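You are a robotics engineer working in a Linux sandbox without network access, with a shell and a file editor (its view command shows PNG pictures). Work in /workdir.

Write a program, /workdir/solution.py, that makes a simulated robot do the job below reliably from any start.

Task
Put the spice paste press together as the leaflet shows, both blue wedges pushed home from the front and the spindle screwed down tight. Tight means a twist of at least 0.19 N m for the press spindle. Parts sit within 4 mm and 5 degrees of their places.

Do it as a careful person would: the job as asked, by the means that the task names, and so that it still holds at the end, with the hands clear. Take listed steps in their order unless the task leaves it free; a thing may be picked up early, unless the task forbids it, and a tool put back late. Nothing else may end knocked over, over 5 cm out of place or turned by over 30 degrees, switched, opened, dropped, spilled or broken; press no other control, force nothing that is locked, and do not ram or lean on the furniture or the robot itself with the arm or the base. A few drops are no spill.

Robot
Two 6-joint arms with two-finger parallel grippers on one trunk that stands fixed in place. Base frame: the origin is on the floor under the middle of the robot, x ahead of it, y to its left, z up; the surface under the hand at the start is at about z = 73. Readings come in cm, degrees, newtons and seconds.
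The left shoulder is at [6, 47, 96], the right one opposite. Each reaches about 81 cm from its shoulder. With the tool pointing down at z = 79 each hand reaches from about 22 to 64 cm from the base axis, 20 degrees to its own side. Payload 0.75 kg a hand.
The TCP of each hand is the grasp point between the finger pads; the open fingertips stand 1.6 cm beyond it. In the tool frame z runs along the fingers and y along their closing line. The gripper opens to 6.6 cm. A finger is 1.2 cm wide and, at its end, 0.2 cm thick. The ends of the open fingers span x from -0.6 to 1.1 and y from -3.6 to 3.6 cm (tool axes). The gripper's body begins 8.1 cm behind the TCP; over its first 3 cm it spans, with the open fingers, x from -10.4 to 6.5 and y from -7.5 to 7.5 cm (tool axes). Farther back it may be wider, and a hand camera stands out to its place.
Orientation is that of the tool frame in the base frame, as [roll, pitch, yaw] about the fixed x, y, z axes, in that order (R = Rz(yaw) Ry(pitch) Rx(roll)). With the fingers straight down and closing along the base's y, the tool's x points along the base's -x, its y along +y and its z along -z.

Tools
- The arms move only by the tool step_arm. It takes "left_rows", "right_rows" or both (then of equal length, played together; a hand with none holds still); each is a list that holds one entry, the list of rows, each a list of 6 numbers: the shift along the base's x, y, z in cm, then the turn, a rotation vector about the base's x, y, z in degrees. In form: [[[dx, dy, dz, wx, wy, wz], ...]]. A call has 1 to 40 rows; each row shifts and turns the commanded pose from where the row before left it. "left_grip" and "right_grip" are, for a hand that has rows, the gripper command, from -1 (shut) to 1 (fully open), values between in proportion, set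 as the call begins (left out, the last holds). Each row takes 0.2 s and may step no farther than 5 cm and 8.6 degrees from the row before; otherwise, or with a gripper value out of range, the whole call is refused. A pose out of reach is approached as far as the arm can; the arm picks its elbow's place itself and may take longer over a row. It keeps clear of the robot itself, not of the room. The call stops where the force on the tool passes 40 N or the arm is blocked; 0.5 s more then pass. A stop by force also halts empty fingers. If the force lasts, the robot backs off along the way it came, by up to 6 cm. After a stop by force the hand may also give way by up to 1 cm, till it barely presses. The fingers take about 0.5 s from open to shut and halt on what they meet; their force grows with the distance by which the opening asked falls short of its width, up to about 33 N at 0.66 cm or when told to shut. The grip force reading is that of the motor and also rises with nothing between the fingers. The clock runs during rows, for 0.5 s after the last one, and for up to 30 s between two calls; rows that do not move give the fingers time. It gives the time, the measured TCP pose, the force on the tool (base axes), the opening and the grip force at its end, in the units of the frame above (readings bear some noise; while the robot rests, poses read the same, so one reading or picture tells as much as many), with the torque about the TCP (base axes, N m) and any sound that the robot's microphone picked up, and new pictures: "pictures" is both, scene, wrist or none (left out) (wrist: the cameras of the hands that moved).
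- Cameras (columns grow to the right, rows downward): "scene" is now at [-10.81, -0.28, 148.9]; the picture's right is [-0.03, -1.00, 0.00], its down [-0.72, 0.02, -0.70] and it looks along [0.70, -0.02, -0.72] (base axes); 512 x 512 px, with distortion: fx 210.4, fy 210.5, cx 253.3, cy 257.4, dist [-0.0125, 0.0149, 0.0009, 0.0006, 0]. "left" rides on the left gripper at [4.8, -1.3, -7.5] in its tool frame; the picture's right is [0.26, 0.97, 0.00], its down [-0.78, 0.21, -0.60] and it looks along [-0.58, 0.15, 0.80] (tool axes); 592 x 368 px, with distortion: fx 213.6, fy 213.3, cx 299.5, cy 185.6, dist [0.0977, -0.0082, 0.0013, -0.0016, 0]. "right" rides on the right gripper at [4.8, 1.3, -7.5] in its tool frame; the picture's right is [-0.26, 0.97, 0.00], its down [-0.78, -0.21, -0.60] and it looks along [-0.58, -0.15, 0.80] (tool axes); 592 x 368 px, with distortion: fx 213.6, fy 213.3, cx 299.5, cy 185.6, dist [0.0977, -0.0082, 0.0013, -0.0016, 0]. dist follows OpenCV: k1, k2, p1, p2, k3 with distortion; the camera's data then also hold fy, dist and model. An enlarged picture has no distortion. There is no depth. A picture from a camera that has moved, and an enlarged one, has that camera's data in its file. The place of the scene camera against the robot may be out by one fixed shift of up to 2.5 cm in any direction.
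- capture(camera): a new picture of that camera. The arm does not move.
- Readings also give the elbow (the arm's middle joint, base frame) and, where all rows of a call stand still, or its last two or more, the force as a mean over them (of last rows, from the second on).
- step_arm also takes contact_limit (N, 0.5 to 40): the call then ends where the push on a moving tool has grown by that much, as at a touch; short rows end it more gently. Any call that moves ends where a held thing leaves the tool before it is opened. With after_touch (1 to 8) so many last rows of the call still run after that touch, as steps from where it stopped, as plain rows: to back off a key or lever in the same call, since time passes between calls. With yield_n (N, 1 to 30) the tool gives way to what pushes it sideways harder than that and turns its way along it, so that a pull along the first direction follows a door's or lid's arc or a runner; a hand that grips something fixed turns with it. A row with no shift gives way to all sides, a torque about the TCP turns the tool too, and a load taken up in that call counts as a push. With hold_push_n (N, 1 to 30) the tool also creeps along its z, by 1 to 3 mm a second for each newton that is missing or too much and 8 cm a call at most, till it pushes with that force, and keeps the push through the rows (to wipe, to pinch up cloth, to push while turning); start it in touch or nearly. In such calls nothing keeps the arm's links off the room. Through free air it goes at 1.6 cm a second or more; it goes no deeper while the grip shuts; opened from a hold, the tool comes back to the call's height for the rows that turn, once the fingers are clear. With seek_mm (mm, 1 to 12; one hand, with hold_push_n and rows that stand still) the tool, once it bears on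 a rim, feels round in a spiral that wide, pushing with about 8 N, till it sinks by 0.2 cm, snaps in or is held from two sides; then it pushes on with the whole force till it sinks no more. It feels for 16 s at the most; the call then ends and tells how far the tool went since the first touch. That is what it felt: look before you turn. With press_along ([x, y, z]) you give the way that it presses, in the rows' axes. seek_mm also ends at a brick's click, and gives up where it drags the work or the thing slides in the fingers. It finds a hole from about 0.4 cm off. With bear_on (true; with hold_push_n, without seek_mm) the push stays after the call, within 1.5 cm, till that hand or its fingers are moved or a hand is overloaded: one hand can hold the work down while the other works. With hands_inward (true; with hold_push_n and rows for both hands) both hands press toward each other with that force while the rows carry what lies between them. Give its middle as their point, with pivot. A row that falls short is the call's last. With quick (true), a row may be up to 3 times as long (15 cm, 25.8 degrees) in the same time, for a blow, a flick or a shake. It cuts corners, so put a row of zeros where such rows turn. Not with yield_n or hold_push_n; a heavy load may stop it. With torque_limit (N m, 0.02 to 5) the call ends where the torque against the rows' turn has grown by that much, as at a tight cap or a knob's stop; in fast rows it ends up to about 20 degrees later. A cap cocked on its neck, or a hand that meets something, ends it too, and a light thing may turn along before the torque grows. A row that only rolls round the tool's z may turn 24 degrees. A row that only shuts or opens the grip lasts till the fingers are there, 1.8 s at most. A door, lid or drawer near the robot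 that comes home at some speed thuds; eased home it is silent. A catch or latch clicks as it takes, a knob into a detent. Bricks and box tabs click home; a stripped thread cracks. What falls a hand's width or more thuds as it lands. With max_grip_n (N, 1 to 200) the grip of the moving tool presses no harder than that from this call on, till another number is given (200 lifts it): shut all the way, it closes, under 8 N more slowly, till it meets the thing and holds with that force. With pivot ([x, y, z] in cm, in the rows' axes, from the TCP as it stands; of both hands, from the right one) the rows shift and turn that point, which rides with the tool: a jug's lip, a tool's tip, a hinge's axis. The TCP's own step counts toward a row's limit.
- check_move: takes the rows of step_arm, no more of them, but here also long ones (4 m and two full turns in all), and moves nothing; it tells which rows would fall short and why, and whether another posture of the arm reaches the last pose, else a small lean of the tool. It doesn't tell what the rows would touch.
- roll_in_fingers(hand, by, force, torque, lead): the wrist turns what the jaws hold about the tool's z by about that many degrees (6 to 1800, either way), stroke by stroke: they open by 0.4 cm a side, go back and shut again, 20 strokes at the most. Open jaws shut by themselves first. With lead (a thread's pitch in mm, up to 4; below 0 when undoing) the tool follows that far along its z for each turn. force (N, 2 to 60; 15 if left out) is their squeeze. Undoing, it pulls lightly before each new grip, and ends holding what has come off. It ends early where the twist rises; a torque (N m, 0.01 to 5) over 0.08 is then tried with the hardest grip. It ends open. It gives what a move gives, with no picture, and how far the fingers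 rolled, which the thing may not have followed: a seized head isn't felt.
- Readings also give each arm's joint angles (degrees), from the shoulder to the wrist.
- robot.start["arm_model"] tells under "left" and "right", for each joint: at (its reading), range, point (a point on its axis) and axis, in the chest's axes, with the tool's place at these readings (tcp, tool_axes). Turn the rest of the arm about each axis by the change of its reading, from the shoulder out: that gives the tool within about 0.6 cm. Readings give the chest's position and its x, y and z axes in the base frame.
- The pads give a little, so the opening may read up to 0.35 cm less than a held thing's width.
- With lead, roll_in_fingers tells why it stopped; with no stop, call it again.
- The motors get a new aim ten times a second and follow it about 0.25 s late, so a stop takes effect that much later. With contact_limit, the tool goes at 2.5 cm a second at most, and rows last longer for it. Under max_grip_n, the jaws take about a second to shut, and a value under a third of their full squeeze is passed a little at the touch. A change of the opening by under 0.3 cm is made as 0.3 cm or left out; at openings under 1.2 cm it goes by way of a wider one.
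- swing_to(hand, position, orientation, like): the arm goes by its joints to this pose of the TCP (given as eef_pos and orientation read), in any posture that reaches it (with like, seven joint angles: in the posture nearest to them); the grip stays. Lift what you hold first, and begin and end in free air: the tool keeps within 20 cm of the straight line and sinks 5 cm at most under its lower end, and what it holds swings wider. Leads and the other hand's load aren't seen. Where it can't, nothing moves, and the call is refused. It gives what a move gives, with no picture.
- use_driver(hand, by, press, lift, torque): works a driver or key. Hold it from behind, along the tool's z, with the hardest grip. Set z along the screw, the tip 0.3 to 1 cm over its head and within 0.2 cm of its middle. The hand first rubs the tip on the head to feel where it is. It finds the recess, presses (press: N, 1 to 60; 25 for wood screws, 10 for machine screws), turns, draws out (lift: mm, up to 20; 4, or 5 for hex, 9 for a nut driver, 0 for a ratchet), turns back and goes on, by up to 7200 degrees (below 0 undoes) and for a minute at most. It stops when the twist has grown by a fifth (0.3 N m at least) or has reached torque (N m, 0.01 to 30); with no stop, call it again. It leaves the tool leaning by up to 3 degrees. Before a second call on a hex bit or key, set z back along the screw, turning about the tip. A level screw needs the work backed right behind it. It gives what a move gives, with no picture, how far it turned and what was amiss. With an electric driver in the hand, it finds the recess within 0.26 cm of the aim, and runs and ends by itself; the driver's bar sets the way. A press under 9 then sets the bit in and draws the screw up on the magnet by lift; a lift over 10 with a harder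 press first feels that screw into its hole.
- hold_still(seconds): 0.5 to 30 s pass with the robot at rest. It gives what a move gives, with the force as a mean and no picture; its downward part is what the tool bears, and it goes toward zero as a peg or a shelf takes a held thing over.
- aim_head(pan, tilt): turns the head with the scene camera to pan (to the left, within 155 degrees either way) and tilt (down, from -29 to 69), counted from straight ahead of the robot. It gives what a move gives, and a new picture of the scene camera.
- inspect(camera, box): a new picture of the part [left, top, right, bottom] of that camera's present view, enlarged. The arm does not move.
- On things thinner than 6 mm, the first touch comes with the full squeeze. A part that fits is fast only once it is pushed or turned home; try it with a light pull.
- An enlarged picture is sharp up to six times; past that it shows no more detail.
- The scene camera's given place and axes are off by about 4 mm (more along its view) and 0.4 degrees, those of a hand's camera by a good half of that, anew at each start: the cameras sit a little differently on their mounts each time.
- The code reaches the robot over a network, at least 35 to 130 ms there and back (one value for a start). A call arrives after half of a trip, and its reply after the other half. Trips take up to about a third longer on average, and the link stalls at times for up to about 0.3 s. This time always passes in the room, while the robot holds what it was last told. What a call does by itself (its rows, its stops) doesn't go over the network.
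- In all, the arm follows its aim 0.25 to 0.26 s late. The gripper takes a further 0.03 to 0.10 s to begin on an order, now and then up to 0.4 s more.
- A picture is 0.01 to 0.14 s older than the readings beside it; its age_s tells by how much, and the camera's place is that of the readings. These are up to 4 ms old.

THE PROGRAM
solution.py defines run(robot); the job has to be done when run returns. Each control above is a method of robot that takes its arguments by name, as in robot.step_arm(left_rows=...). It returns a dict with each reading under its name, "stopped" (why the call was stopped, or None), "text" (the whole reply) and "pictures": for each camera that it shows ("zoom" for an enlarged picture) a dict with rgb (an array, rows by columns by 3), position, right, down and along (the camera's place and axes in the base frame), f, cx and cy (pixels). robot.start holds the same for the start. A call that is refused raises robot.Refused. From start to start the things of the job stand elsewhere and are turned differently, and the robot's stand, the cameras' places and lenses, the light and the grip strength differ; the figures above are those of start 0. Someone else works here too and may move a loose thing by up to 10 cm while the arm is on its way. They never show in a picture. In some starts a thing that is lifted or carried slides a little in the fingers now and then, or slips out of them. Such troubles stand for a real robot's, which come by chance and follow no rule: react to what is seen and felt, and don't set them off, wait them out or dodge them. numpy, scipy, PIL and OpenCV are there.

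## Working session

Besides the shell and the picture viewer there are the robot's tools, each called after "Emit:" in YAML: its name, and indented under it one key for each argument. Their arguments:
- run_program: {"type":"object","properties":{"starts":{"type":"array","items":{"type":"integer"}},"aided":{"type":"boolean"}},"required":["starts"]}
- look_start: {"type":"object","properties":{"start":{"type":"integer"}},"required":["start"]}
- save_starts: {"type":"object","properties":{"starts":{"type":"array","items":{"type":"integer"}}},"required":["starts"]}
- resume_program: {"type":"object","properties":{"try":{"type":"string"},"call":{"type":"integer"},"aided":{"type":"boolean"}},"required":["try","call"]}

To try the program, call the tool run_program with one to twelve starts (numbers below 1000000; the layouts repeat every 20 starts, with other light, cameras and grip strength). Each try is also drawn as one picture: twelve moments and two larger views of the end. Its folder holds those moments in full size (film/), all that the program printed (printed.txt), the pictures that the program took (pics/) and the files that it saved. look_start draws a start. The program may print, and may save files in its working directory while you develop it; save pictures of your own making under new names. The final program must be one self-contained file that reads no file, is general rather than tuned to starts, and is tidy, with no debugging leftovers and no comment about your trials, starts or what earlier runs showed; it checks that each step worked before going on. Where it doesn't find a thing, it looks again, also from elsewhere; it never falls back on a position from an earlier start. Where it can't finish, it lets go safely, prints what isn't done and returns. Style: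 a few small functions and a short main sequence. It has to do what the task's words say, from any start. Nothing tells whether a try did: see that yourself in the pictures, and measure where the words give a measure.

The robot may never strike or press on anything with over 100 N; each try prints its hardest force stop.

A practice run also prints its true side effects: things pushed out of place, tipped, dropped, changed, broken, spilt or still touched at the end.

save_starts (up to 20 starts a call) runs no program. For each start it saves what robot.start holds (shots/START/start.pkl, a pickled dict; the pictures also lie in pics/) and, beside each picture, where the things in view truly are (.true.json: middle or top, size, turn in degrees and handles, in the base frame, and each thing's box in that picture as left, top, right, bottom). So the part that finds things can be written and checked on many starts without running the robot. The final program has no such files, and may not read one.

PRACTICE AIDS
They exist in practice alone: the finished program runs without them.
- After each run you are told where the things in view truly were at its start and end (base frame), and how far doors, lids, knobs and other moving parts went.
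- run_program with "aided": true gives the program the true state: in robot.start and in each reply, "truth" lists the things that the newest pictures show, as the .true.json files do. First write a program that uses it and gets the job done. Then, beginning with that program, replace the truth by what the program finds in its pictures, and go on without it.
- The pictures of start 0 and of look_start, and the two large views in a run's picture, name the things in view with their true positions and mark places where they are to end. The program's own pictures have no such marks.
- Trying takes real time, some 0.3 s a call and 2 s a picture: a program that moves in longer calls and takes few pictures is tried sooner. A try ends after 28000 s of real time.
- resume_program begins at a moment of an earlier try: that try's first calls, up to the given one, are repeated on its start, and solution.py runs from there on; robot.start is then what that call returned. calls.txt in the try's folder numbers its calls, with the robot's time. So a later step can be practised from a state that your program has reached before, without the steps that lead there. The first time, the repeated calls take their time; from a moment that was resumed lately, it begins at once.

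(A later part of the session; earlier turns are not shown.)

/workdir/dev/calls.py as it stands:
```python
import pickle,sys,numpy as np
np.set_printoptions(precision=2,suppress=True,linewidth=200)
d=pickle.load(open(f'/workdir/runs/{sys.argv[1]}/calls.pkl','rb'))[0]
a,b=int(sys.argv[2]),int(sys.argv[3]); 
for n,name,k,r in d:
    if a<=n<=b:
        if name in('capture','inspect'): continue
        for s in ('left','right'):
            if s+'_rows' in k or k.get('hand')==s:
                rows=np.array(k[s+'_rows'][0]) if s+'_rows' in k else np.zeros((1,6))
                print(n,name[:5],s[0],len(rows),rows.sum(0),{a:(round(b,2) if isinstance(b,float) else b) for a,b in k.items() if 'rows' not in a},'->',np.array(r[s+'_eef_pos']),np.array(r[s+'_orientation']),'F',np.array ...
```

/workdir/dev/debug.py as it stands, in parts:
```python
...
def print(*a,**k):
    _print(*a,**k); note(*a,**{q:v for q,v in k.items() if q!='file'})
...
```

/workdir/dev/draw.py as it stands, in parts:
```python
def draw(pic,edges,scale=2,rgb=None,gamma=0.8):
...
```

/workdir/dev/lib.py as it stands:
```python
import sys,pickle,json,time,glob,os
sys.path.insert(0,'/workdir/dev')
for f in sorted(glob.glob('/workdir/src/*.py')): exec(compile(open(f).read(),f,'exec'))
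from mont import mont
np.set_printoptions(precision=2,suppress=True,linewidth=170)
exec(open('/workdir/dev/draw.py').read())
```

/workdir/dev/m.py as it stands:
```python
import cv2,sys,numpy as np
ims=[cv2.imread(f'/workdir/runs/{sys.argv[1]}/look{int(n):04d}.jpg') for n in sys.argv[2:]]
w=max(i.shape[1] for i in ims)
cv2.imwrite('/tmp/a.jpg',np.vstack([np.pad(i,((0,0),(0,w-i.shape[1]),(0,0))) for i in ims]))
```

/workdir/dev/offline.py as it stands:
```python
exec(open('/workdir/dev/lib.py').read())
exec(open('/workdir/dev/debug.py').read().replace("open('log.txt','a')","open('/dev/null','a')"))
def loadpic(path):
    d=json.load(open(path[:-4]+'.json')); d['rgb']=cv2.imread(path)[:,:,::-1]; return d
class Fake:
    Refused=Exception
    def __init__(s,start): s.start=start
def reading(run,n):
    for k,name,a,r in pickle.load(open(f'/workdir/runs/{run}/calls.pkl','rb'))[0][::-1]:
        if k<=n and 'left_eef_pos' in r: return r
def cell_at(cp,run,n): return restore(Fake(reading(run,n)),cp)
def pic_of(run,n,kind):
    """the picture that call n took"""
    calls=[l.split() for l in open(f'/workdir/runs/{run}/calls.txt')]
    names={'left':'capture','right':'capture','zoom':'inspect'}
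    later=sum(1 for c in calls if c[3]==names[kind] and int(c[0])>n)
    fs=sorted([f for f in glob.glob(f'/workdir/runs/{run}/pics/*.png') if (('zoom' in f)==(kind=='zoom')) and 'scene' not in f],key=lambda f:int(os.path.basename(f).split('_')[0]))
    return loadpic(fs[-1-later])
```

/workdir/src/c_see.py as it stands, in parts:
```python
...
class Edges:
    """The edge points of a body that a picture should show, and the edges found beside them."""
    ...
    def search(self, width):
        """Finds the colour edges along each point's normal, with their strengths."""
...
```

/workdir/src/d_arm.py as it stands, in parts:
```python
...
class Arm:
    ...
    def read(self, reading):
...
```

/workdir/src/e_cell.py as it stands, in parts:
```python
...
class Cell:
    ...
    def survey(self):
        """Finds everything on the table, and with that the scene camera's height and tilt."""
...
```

View /workdir/runs/027_start0/film.png

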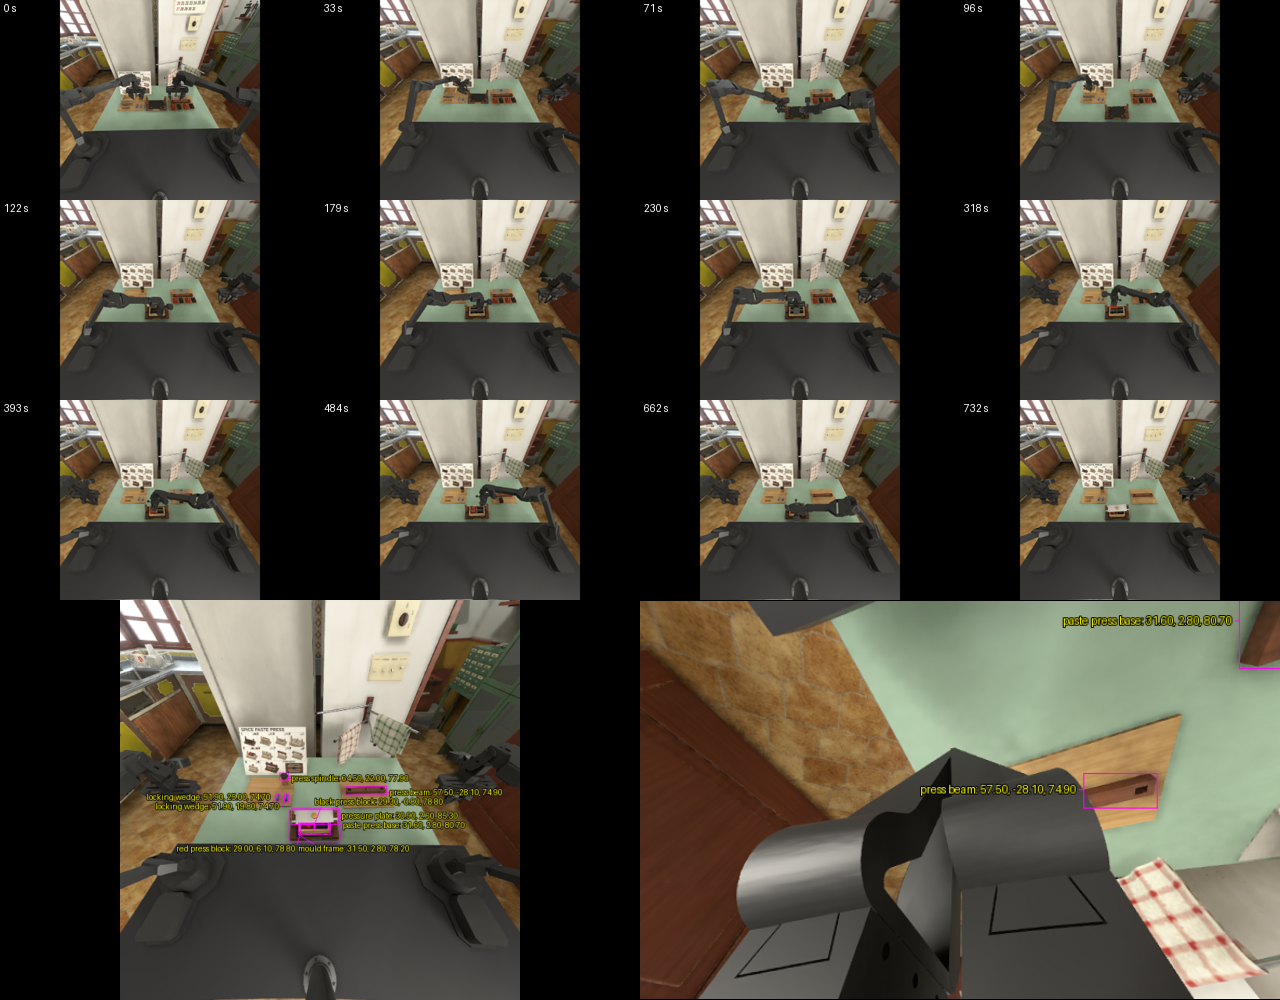

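```bash
cd /workdir; sed -n '/grip pressure plate/,/push -1.10/p' runs/027_start0/log.txt | cut -c1-190
```

```text
grip pressure plate right at [-0.3   0.    2.68] x [0.87 0.   0.5 ] z [ 0.5   0.   -0.87] cost 0.96
    look@469 r [0.83/562] d[ 0.12 -0.02 -0.07  0.42 -0.33  0.42] s[0.31 0.65]
    look@471 r [0.77/439] d[ 0.09 -0.07  0.03  0.11 -0.1   0.12] s[0.17 0.4 ]
closed 2.5 2.6
    look@477 r [0.77/121 held 0.73/170] d[ 0.08  0.01 -0.12 -0.1   0.13  0.08] s[0.14 0.34] grasp[-0.09  0.03  0.01  0.15  0.66 -0.02]
== picked pressure plate: call 477 t=854s
    look@481 r [0.76/493 held 0.73/170] [0.76/1529 held 0.81/102] d[-0.18  0.08 -0.19 -0.12 -0.13 -0.16] s[0.29 0.61] grasp[-0.09  0.02  0.03  0.27  0.64 -0.12]
    look@485 r [0.77/507 held 0.74/170] [0.76/1520 held 0.80/88] d[ 0.02  0.    0.01  0.04  0.05 -0.1 ] s[0.08 0.2 ] grasp[-0.09  0.02  0.03  0.27  0.69 -0.12]
  align 9.70: out 9.74 off 0.17 [-0.09  0.11  0.04  0.14 -0.15  0.2 ]
    look@488 r [0.75/435 held 0.74/170] [0.76/1432 held 0.79/88] d[-0.06  0.04 -0.1  -0.03  0.02  0.03] s[0.1  0.25] grasp[-0.09  0.01  0.03  0.25  0.65 -0.09]
  align 7.20: out 7.38 off 0.18 [-0.01 -0.15  0.18 -0.14  0.39 -0.29]
    look@494 r [0.72/495 held 0.75/170] [0.76/1215 held 0.75/79] d[ 0.02 -0.03  0.16 -0.03  0.19 -0.12] s[0.12 0.28] grasp[-0.06  0.03 -0.01  0.21  0.37  0.01]
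  align 4.40: out 4.40 off 0.14 [ 0.12 -0.03 -0.   -0.    0.34 -0.08]
    look@501 r [0.74/520 held 0.76/169] [0.76/1079 held 0.79/71] d[ 0.05  0.02  0.17  0.33 -0.17 -0.06] s[0.08 0.2 ] grasp[-0.07  0.02  0.01 -0.17 -0.99 -0.26]
  align 3.55: out 3.16 off 0.13 [-0.08 -0.04 -0.39 -0.45  1.8   0.26]
    look@508 r [0.75/552 held 0.70/169] [0.75/1081 held 0.73/68] d[-0.03 -0.01  0.06  0.07  0.07 -0.  ] s[0.09 0.23] grasp[-0.05  0.01 -0.01 -0.18 -0.79 -0.21]
  align 3.55: out 3.58 off 0.06 [-0.01 -0.04  0.03  0.09 -0.22 -0.16]
  slipped 0.75 [ 0.05  0.08  0.05  1.54 -9.03  0.48]
    look@511 r [0.77/573 held 0.75/164] [0.76/954 held 0.75/69] d[ 0.01  0.02 -0.03 -0.02 -0.11 -0.04] s[0.08 0.2 ] grasp[-0.01 -0.02  0.   -0.05  0.19 -0.01]
  push 2.40: out 2.69 off 0.17 [ 0.06 -0.05  2.69  2.33  7.77 -0.24] [0.7 1.3 4. ]
  pecks 1
    look@514 r [0.80/616 held 0.51/150] [0.77/761 held 0.23/28] d[-0.03  0.02  0.04  0.14  0.12 -0.08] s[0.17 0.41] grasp[-0.17 -0.02 -0.31 -0.22 -1.76 -0.02]
  push -0.50: out 2.37 off 0.15 [ 0.13 -0.04  2.37  1.26  0.87 -0.05] [ -8.1 -20.   23.3]
  slipped 0.7 [  0.16   0.06  -0.69   1.86 -14.24   1.41]
    look@517 r [0.80/699 held 0.72/136] [0.77/721 held 0.67/23] d[ 0.01  0.03  0.01  0.03 -0.04  0.01] s[0.1  0.24] grasp[ 0.    0.   -0.   -0.01 -0.04  0.02]
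  push -0.80: out 2.37 off 0.20 [ 0.05  0.06  2.37  3.94 11.47 -0.16] [ -8.8 -21.3  22.7]
    look@520 r [0.80/702 held 0.71/136] [0.79/528 held 0.67/23] d[ 0.01 -0.01  0.    0.05 -0.08 -0.  ] s[0.14 0.35] grasp[-0.03 -0.01 -0.03  0.89 -4.41  1.54]
  push -1.10: out 2.26 off 0.24 [ 0.06  0.07  2.26  4.39 10.05 -0.34] [ -6.  -16.   14.8]
```

```bash
cd /workdir; python3 dev/calls.py 027_start0 494 520 | cut -c1-170; python3 dev/m.py 027_start0 508 511 514
```

```text
495 step_ r 3 [-0.44  0.01 -2.13 -0.98 -0.26  0.62] {} -> [32.87  2.33 86.63] [177.5 -28.    4.4] F [1.2 3.2 1.8] w 2.5 
496 step_ r 3 [ 0.36  0.21  1.46  2.03  0.03 -0.84] {} -> [32.96  2.37 86.58] [178.  -27.7   4.1] F [ 0.2  1.  -2.1] w 2.5 
497 step_ r 3 [-0.23 -0.07  0.22 -0.7  -0.64  0.13] {} -> [32.89  2.32 86.64] [178.  -28.    3.4] F [ 2.2  4.  -3.4] w 2.5 
498 step_ r 3 [ 0.22 -0.06  0.04  0.2   0.48  0.23] {} -> [32.98  2.23 86.61] [177.7 -27.9   3.9] F [ 3.1 11.2 -3.6] w 2.5 
499 step_ r 3 [-0.31  0.25  0.18  0.18 -0.29  0.37] {} -> [32.8   2.31 86.57] [177.7 -27.7   4. ] F [ 1.9  1.1 -4.6] w 2.5 
502 step_ r 3 [-0.01  0.03  1.26  1.44 -2.15 -0.19] {} -> [32.8   2.31 87.14] [178.3 -29.8   3.7] F [ 5.4 15.6 -4.6] w 2.5 
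503 step_ r 4 [ 0.24 -0.26 -2.08 -2.    1.21 -0.93] {} -> [32.81  2.28 87.15] [178.5 -29.5   3.3] F [-3.9 -9.8 -1.9] w 2.5 
504 step_ r 3 [-0.19  0.2  -0.06 -0.43 -0.6   0.63] {} -> [32.82  2.36 87.19] [178.3 -29.6   3.4] F [-3.3 -7.4 -1.3] w 2.5 
505 step_ r 3 [ 0.09 -0.17  0.5   0.78 -0.11 -0.05] {} -> [32.89  2.36 87.12] [178.3 -29.9   3.5] F [ 2.5  7.2 -1.2] w 2.5 
506 step_ r 3 [-0.15 -0.02  0.01 -0.28  0.64 -0.2 ] {} -> [32.79  2.25 87.01] [178.1 -29.5   3.4] F [-0.4 -1.4 -4.2] w 2.5 
509 step_ r 5 [ 0.2  -0.26 -2.46 -1.09  0.24  0.07] {} -> [33.13  2.21 86.11] [178.6 -29.7   2.7] F [0.7 1.3 4. ] w 2.49 
512 step_ r 18 [-0.53  0.26 -2.94 -1.49 -7.94  0.4 ] {} -> [33.31  2.24 85.66] [176.9 -38.6   3.7] F [ -8.1 -20.   23.3] w 2.48 
515 step_ r 12 [ 0.45  0.51  0.06  1.   -1.98  0.09] {} -> [33.76  2.34 85.17] [176.8 -40.6   3.6] F [ -8.8 -21.3  22.7] w 2.28 
518 step_ r 24 [  0.03  -0.5   -1.18  -3.5  -12.36  -0.01] {} -> [33.83  2.26 85.07] [174.4 -46.5   5.5] F [ -6.  -16.   14.8] w 2.28 
```

View /tmp/a.jpg

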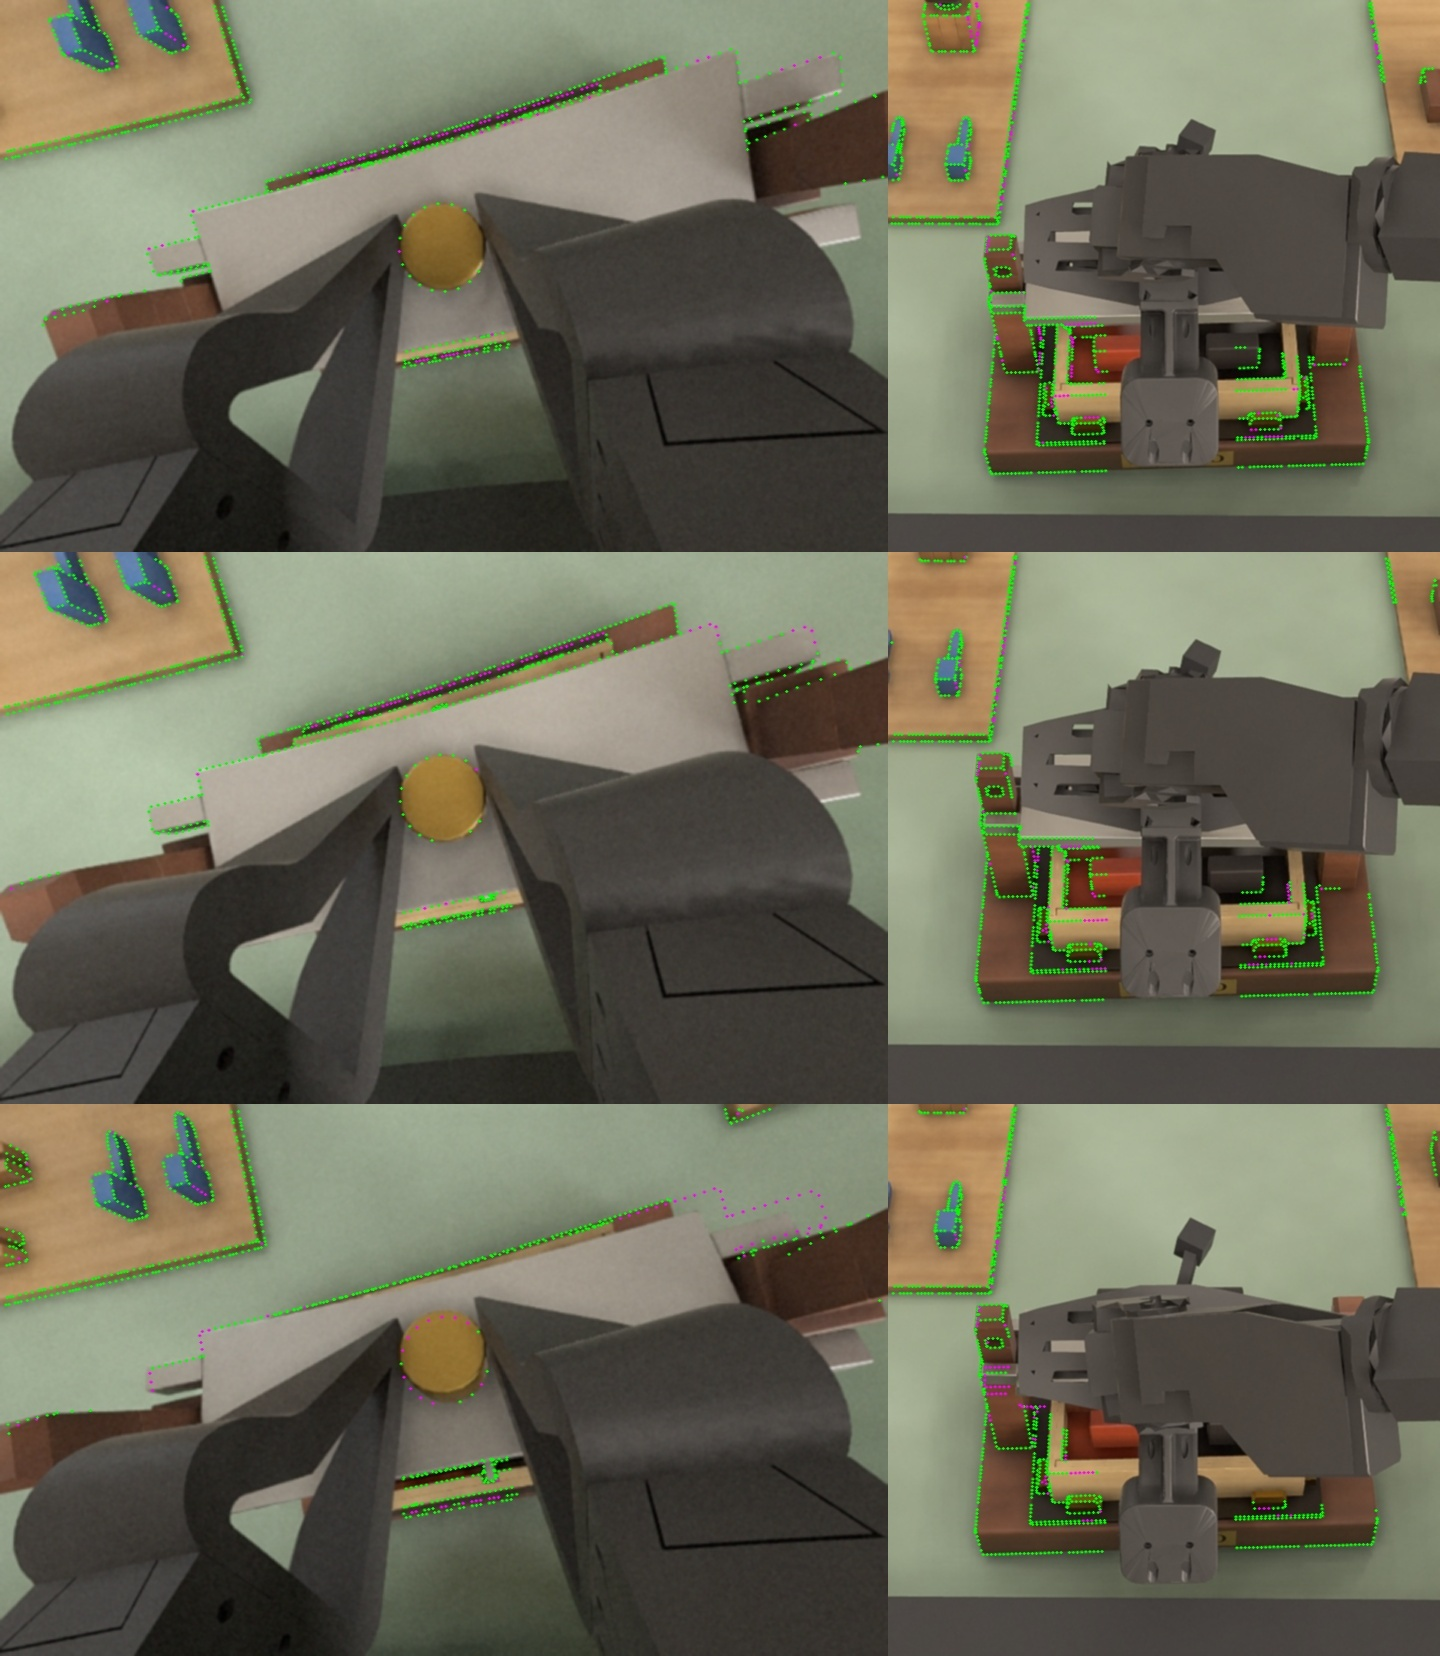

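```bash
cd /workdir; sed -n '/picked black block: call 411/,/mounted black/p' runs/027_start0/log.txt | tail -12 | cut -c1-190; python3 dev/calls.py 027_start0 448 464 | cut -c1-170; ls runs/027_start0/look04[56]*; python3 dev/m.py 027_start0 454 457 463
```

```text
  align 3.75: out 3.77 off 0.19 [-0.03 -0.17  0.02 -0.35  0.08  0.35]
    look@452 r [0.76/504 held 0.70/88] [0.76/1458 held 0.76/46] d[ 0.01  0.01  0.02 -0.01  0.05  0.01] s[0.06 0.18] grasp[ 0.04  0.01 -0.13  0.24  0.02  0.28]
  align 3.75: out 3.78 off 0.04 [-0.02  0.02  0.03 -0.07 -0.1  -0.22]
    look@455 r [0.75/505 held 0.60/71] [0.75/1356 held 0.54/19] d[ 0.03 -0.    0.   -0.05 -0.08  0.04] s[0.08 0.22] grasp[ 0.04  0.02 -0.09  0.04  0.28  0.05]
  push 2.60: out 2.26 off 0.17 [-0.08 -0.12  2.26 -0.5   0.57  0.39] [0.6 2.  3.2]
  pecks 1
  slipped 0.64 [ 0.18  0.04 -0.59 -1.2  -5.27  0.96]
    look@458 r [0.76/457 held 0.63/67] [0.74/1107 held 0.52/18] d[-0.    0.    0.03  0.07 -0.07 -0.03] s[0.11 0.27] grasp[ 0.02 -0.01 -0.05 -0.31 -0.11 -0.14]
  push -0.50: out 0.58 off 0.36 [-0.17  0.28  0.58  5.6   1.23 -0.3 ] [ 2.6  3.5 17.4]
    look@464 r [0.77/1056] [0.75/1583] d[-0.01  0.02  0.    0.21  0.04  0.01] s[0.13 0.33]
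  seat 0.59 free 0.60 [ 0.04  0.06  1.14  4.34 -2.68 -0.6 ]
== mounted black block: call 464 t=834s
448 step_ r 3 [-0.14 -0.14 -0.51  0.24  0.6  -0.42] {} -> [30.45 -0.68 84.65] [177.7  -0.6 -85.6] F [3.5 4.8 0.6] w 1.09 
449 step_ r 3 [ 0.21  0.2   0.18  0.36 -0.52  0.13] {} -> [30.5  -0.55 84.63] [178.   -0.3 -85.5] F [ 2.9  4.5 -0.2] w 1.09 
450 step_ r 3 [-0.04 -0.28 -0.03 -0.53  0.66 -0.33] {} -> [30.46 -0.6  84.63] [177.9  -0.4 -85.8] F [ 2.1  2.6 -1.3] w 1.09 
453 step_ r 5 [-0.11 -0.27 -2.48 -0.84  0.56  0.35] {} -> [30.4  -0.7  83.18] [177.5  -0.6 -85.5] F [0.6 2.  3.2] w 1.09 
456 step_ r 9 [-0.22  0.04 -3.03 -0.05 -0.76 -0.09] {} -> [30.42 -0.64 80.94] [178.5  -0.3 -85.7] F [ 2.6  3.5 17.4] w 1.09 
459 step_ r 3 [ 0.26  0.37  1.84  1.22 -0.77  0.21] {} -> [30.43 -0.67 80.95] [178.5  -0.4 -85.6] F [4.  5.6 1.9] w 1.09 
460 step_ r 1 [0 0 0 0 0 0] {'right_grip': -0.28} -> [30.38 -0.64 80.95] [178.4  -0.3 -85.6] F [-0.7 -0.7  0.3] w 2.39 
461 step_ r 3 [ 0.14  0.35  2.33  1.18 -0.53  0.11] {} -> [30.4  -0.64 81.74] [178.3  -0.5 -85.4] F [-0.5 -0.3 -4.8] w 2.39 
462 step_ r 4 [-0.09 -0.13  3.92 -0.06  0.03  0.08] {} -> [30.34 -0.77 85.57] [178.3  -0.4 -85.3] F [ 1.4 -2.1 -5.6] w 2.39 
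runs/027_start0/look0452.jpg
runs/027_start0/look0455.jpg
runs/027_start0/look0458.jpg
runs/027_start0/look0464.jpg
runs/027_start0/look0469.jpg[ WARN:0@0.010] global loadsave.cpp:275 findDecoder imread_('/workdir/runs/027_start0/look0454.jpg'): can't open/read file: check file path/integrity
[ WARN:0@0.010] global loadsave.cpp:275 findDecoder imread_('/workdir/runs/027_start0/look0457.jpg'): can't open/read file: check file path/integrity
[ WARN:0@0.010] global loadsave.cpp:275 findDecoder imread_('/workdir/runs/027_start0/look0463.jpg'): can't open/read file: check file path/integrity
Traceback (most recent call last):
  File "/workdir/dev/m.py", line 3, in <module>
    w=max(i.shape[1] for i in ims)
  File "/workdir/dev/m.py", line 3, in <genexpr>
    w=max(i.shape[1] for i in ims)
          ^^^^^^^
AttributeError: 'NoneType' object has no attribute 'shape'
```

```bash
cd /workdir; cat > dev/m.py <<'E'
import cv2,sys,numpy as np
ims=[cv2.imread(f'/workdir/runs/{a.split(":")[0] if ":" in a else sys.argv[1]}/look{int(a.split(":")[-1]):04d}.jpg') for a in sys.argv[2:]]
w=max(i.shape[1] for i in ims)
cv2.imwrite('/tmp/a.jpg',np.vstack([np.pad(i,((0,0),(0,w-i.shape[1]),(0,0))) for i in ims]))
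E
python3 dev/m.py 027_start0 458 464
```

```text
(no output)
```

View /tmp/a.jpg

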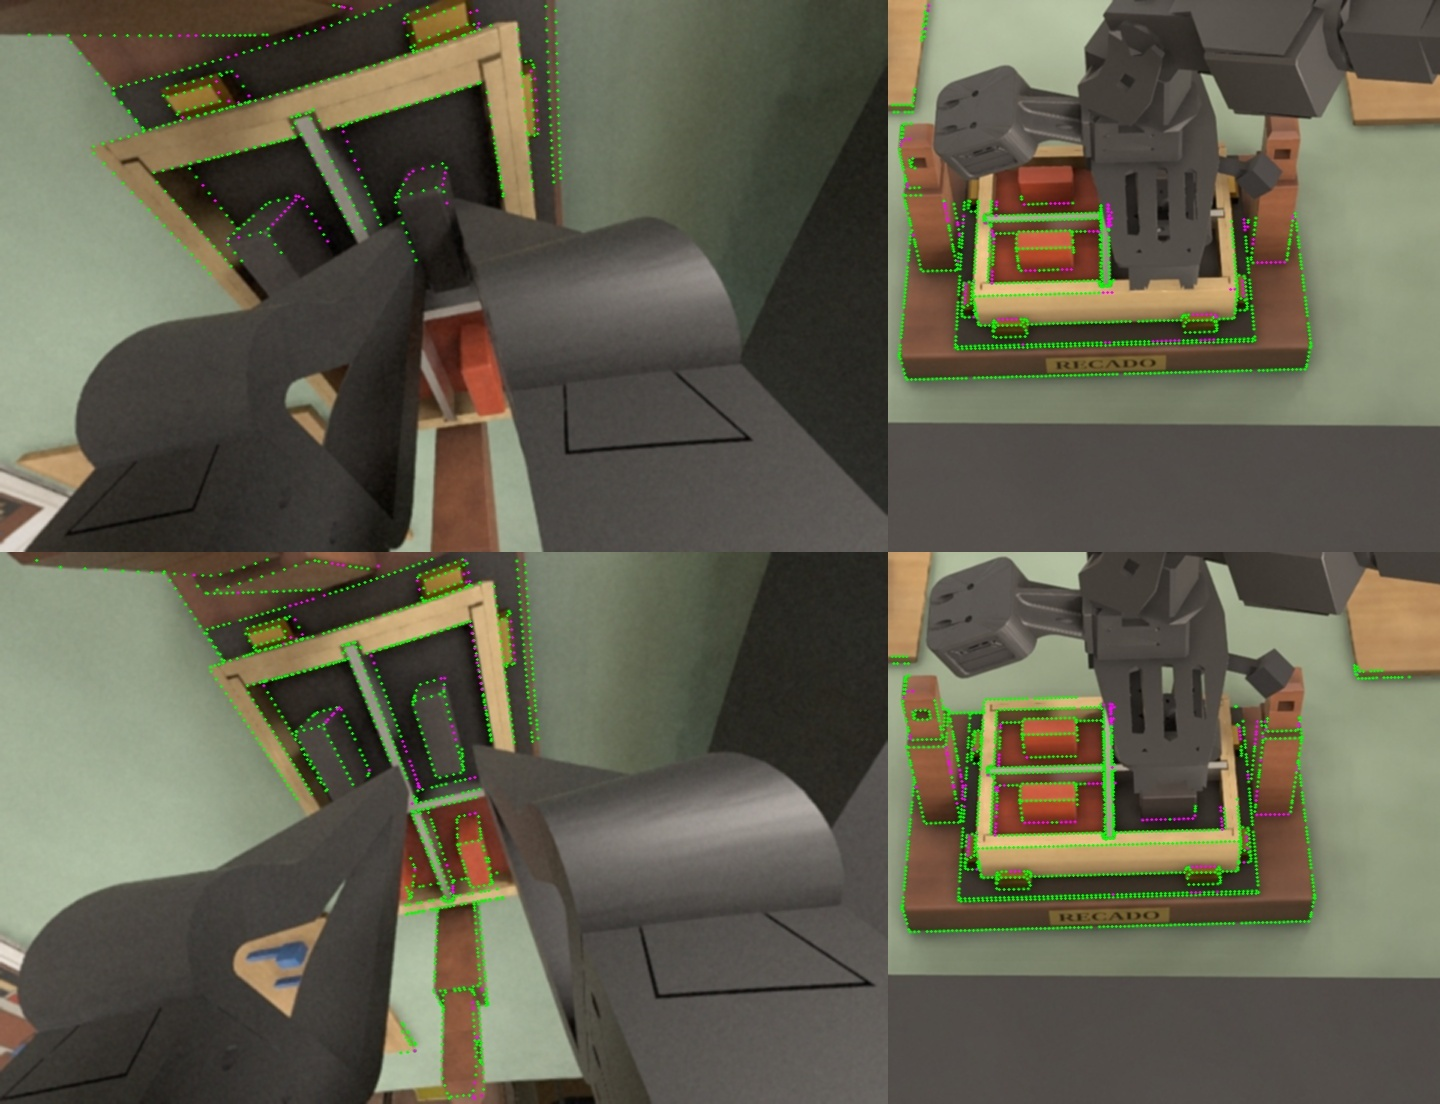

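```bash
cd /workdir; ls runs/027_start1/pics; cat > dev/replay.py <<'E'
# offline survey from a run's pictures
exec(open('/workdir/dev/offline.py').read())
class Canned:
    Refused=Exception
    def __init__(s,run):
        s.dir=f'/workdir/runs/{run}/pics/'
        fs=sorted(glob.glob(s.dir+'*.png'),key=lambda f:int(os.path.basename(f).split('_')[0]))
        s.zooms=[f for f in fs if 'zoom' in f]; s.scenes=[f for f in fs if 'scene' in f]; s.fs=fs
        s.start=pickle.load(open('/workdir/shots/0/start.pkl','rb')); s.n=0
    def aim_head(s,**k): return {**s.start,'pictures':{'scene':loadpic(s.scenes[1] if os.path.basename(s.scenes[0]).startswith('000') else s.scenes[0])}}
    def inspect(s,**k): return {'pictures':{'zoom':loadpic(s.zooms.pop(0))}}
def surveyed(run):
    cell=Cell(Canned(run))
    for a in cell.arms: a.read({a.side+'_eef_pos':[24,44*np.sign(a.shoulder[1]),104],a.side+'_orientation':[180,0,180],a.side+'_width':6.6})
    cell.read=lambda r:r
    keep=cell.overview
    def ov(n): cell.pic=keep(n); return cell.pic
    cell.overview=ov
    try: cell.survey()
    except Lost as e: print(e)
    print()
    return cell
E
cat > /tmp/t.py <<'E'
exec(open('/workdir/dev/replay.py').read())
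cell=surveyed('027_start1'); pic=cell.pic
found=[Edges(pic,t,cell.things) for t in cell.things]
for e in found: e.search(3)
im=draw(pic,found,2); print(im.shape)
raw=draw(pic,[],2)
cv2.imwrite('/tmp/a.jpg',np.vstack([raw[:, :1100],im[:,:1100]])[:,:,::-1])
E
python3 /tmp/t.py
```

```text
000_left.json
000_left.png
000_right.json
000_right.png
000_scene.json
000_scene.png
002_left.json
002_left.png
005_right.json
005_right.png
006_scene.json
006_scene.png
007_zoom.json
007_zoom.png
008_zoom.json
008_zoom.png
009_zoom.json
009_zoom.png
base 1.22 board 1.6 board 1.5 mould 1.32 spind 1.2 beam 1.36 red b 1.26 red b 1.24 black 1.32 black 1.3 wedge 1.47 wedge 1.46 press 1.26 long  0.86 the long divider was not found

(1024, 2990, 3)
```

View /tmp/a.jpg

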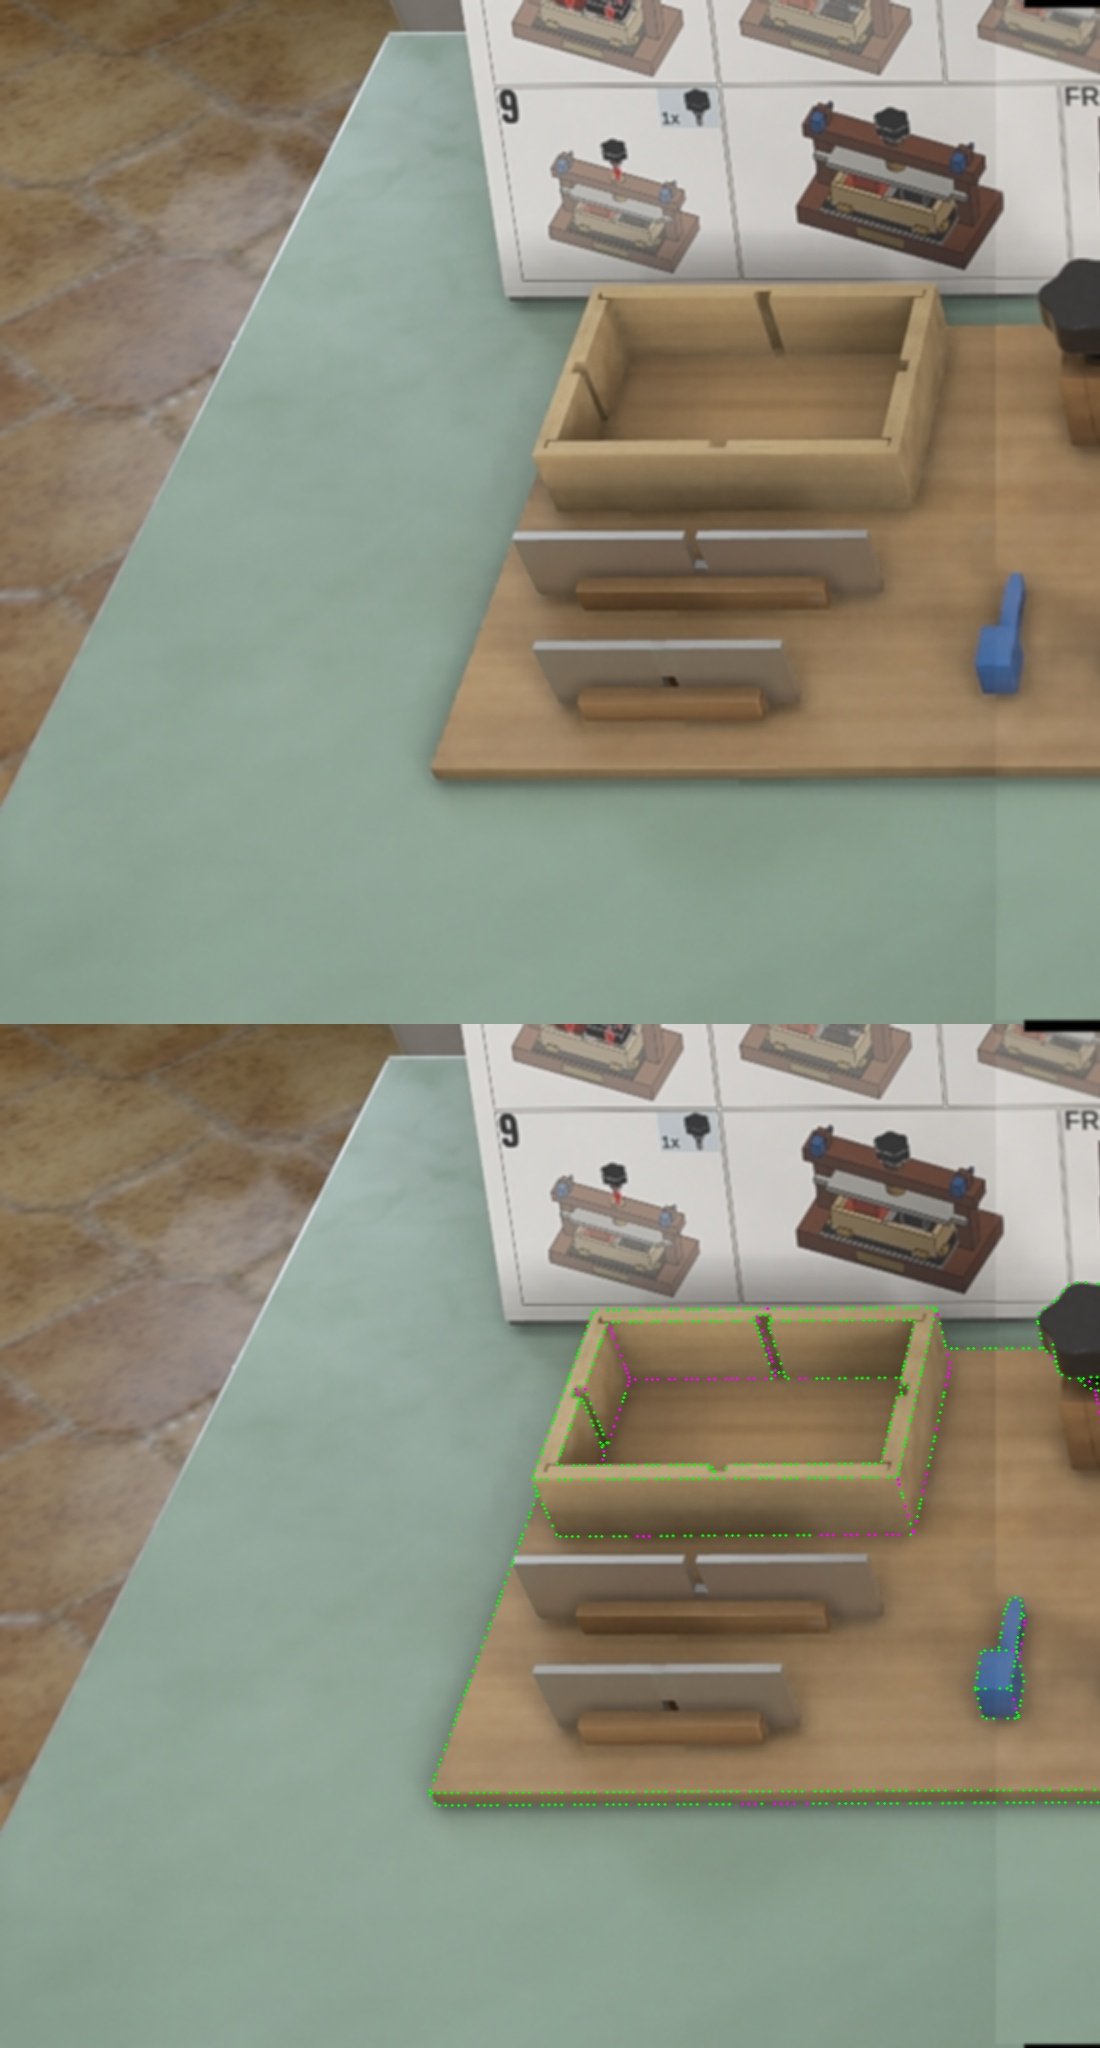

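```bash
cd /workdir; python3 dev/calls.py 027_start2 26 37 | cut -c1-190; grep -E '^(slid|grip base)' runs/027_start2/log.txt; grep -A4 -m1 'grip red block' runs/027_start0/log.txt | cut -c1-150; grep -E 'push|closed' runs/027_start2/log.txt | cut -c1-150; python3 dev/m.py 027_start0 210 213
```

```text
26 step_ r 4 [ 0.23  1.65 -3.09  0.11  0.22 -0.14] {} -> [52.07 -7.88 79.16] [177.3  30.3 -89.6] F [-12.7 -11.5   5.5] w 4.8 
27 step_ r 3 [ 0.2   0.22  1.22  0.38 -0.87  0.13] {} -> [52.12 -7.53 79.44] [177.6  30.4 -89.6] F [-9.6 -6.4  0.4] w 4.8 
28 step_ r 3 [-0.09 -0.59 -0.65 -0.2   0.65 -0.32] {} -> [52.1  -7.46 79.38] [177.6  31.  -90. ] F [12.5  7.2  4.9] w 4.8 
29 step_ r 3 [-0.1  -0.3  -1.   -1.24  0.9   0.4 ] {} -> [52.04 -7.83 79.26] [176.9  30.2 -90. ] F [-14.2  -7.7   6. ] w 4.8 
30 step_ l 1 [0 0 0 0 0 0] {'left_grip': -1.0, 'right_grip': -1.0} -> [52.16 11.47 79.37] [-178.8   30.7   90. ] F [-1.2  1.9  7.3] w 2.6 
30 step_ r 1 [0 0 0 0 0 0] {'left_grip': -1.0, 'right_grip': -1.0} -> [52.09 -7.86 79.25] [177.   30.2 -89.9] F [-8.2 -4.3  7.8] w 2.6 
31 step_ l 15 [-17.49  -0.05   1.44  -0.88  -1.67  -0.26] {} -> [34.25 11.53 79.08] [-178.8   30.2   89.7] F [  9.2 -13.4  -6.1] w 2.6 
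31 step_ r 15 [-17.52   0.02   1.83   1.27  -2.01  -0.11] {} -> [34.12 -8.32 78.58] [177.   29.4 -90.2] F [ 10.   14.2 -12.8] w 2.6 
32 step_ l 4 [ 0.48  0.78  0.11 -0.09 -0.23  0.83] {} -> [34.52 12.01 79.45] [-179.3   30.3   89.9] F [  4.1 -10.2  -4.4] w 2.6 
32 step_ r 4 [ 0.33  0.82 -0.14 -0.05  0.43  0.23] {} -> [34.43 -7.88 79.06] [177.3  29.3 -89.8] F [ -5.6  -3.2 -11.1] w 2.6 
33 step_ l 4 [-0.57 -0.24 -0.69  0.8   0.92 -0.86] {} -> [34.22 11.97 79.35] [-179.1   30.2   90. ] F [-1.6 -4.9 -3.4] w 2.6 
33 step_ r 4 [-0.48 -0.9  -0.87 -1.47  0.37  0.29] {} -> [34.17 -7.91 78.92] [177.1  29.1 -89.8] F [ 5.3  9.7 -7.9] w 2.6 
34 step_ l 1 [0 0 0 0 0 0] {'left_grip': 0.18, 'right_grip': 0.18} -> [34.13 11.93 79.37] [-179.1   30.5   89.8] F [ 2.4 -1.2  0.2] w 3.88 stopped in row 1 (right hand): the force on the too
34 step_ r 1 [0 0 0 0 0 0] {'left_grip': 0.18, 'right_grip': 0.18} -> [34.22 -7.95 78.87] [177.4  29.1 -89.7] F [ 0.2  0.7 -0.8] w 3.88 stopped in row 1 (right hand): the force on the tool p
35 step_ l 3 [-0.37  0.57  1.47 -0.55 -0.15 -0.2 ] {} -> [33.61 12.58 79.81] [-178.7   30.1   89.9] F [ 6.1 -5.8 -7.2] w 3.88 
35 step_ r 3 [-0.15 -0.7   1.42  0.15 -0.39  0.02] {} -> [33.89 -8.68 79.16] [176.9  28.5 -89.9] F [ 4.9  7.8 -6.5] w 3.38 
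36 step_ l 7 [-0.23  5.24  8.41  0.33 -0.05  0.1 ] {} -> [33.64 17.6  88.68] [-178.7   30.5   89.8] F [ 7.4 -6.4 -4. ] w 3.88 
36 step_ r 7 [-0.13 -3.97  6.68 -0.23  0.12 -0.02] {} -> [ 33.92 -12.45  86.23] [176.8  28.6 -89.9] F [ 7.1  6.3 -4.1] w 3.38 
grip base left at [0.   9.7  6.17] x [ 0.    0.87 -0.5 ] z [ 0.   -0.5  -0.87] cost 0.60
grip base right at [ 0.   -9.7   6.17] x [ 0.   -0.87 -0.5 ] z [ 0.    0.5  -0.87] cost 0.60
slid [(array([-0.36, -0.1 , -0.18,  0.18,  0.32, -0.49]), 2.6), (array([-0.48, -0.35, -0.7 , -0.76,  0.34,  0.3 ]), 2.6)]
slid [(array([-0.07, -0.11,  0.19,  0.08, -0.11, -0.13]), 2.6), (array([-0.18, -0.39, -0.2 , -0.82,  0.06,  0.45]), 2.6)]
grip red block right at [0.   0.34 4.69] x [ 0.   -0.97 -0.26] z [ 0.    0.26 -0.97] cost 1.88
    look@211 r [0.78/1009] d[-0.2  -0.15 -0.16  0.56 -0.19  0.42] s[0.32 0.65]
    look@213 r [0.65/819] d[ 0.04  0.01 -0.04  0.09  0.02  0.05] s[0.16 0.35]
Looking again: the red block is not where it was
== lost: call 213 t=431s
closed 0.74 0.8
  push 0.25: out 0.03 off 0.11 [-0.03  0.05  0.03  0.17 -0.25 -0.35] [-0.5 -1.5 10. ]
  push -0.50: out 0.05 off 0.08 [ 0.02 -0.07  0.05  0.07 -0.19  0.07] [-4.5 10.2 13.3]
closed 0.31 0.4
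  push 2.60: out 2.72 off 0.07 [-0.02 -0.05  2.72 -0.01 -0.55 -0.26] [ 1.2 -1.9  3.1]
  push -0.50: out 0.06 off 0.06 [ 0.01 -0.02  0.06  0.3  -0.12 -0.37] [-2.2  1.9  9.6]
closed 0.31 0.4
  push 2.60: out 1.69 off 0.07 [ 0.02  0.05  1.69  0.44  0.22 -0.14] [ 2.8 -4.4  3.4]
  push -0.50: out -0.07 off 0.06 [ 0.04 -0.02 -0.07  1.02 -0.17 -0.16] [ 0.3 -3.3 21.2]
closed 0.31 0.4
  push 2.60: out 3.10 off 0.13 [ 0.04 -0.11  3.1  -0.56 -0.24 -0.15] [ 0.6 -0.5  4.5]
  push -0.50: out -0.07 off 0.08 [ 0.02  0.06 -0.07  0.34 -0.37 -0.24] [-7.3 10.5  6.1]
closed 1.12 1.2
  push 2.60: out 2.25 off 0.16 [-0.06 -0.14  2.25 -0.16  0.31  0.23] [ 9.5 14.2 -0.4]
  push -0.50: out 0.08 off 0.27 [-0.17  0.17  0.08  0.89  0.09  0.49] [-0.4 -3.7  5.7]
closed 1.12 1.2
  push 2.60: out 2.70 off 0.14 [-0.05 -0.12  2.7  -0.56 -0.29  0.09] [1.3 3.3 3.1]
  push -0.50: out -0.05 off 0.12 [ 0.09  0.05 -0.05  3.29 -0.8  -0.29] [ 4.   7.  14.1]
closed 1.12 1.2
  push 2.60: out 3.04 off 0.06 [ 0.03 -0.03  3.04 -1.41  0.22 -0.24] [ -9.2 -13.5  -0.3]
  push -0.50: out 0.08 off 0.17 [ 0.12  0.11  0.08  0.85 -0.48 -0.02] [2.1 2.6 6.7]
closed 1.12 1.2
  push 2.60: out 2.97 off 0.18 [ 0.05  0.16  2.97  0.39  0.12 -0.23] [-3.4 -4.8  2.3]
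  push -0.50: out 0.13 off 0.12 [-0.01  0.11  0.13  0.71  0.49  0.29] [ 4.5  5.5 14.2][ WARN:0@0.006] global loadsave.cpp:275 findDecoder imread_('/workdir/runs/027_start0/look0210.jpg'): can't open/read file: check file path/integrity
Traceback (most recent call last):
  File "/workdir/dev/m.py", line 3, in <module>
    w=max(i.shape[1] for i in ims)
  File "/workdir/dev/m.py", line 3, in <genexpr>
    w=max(i.shape[1] for i in ims)
          ^^^^^^^
AttributeError: 'NoneType' object has no attribute 'shape'
```

```bash
cd /workdir; python3 dev/m.py 027_start0 211 213; python3 -c "
import cv2; i=cv2.imread('/tmp/a.jpg'); import numpy as np; cv2.imwrite('/tmp/a.jpg',np.hstack([i[:400,100:750],i[552:952,100:750]]))"
```

```text
(no output)
```

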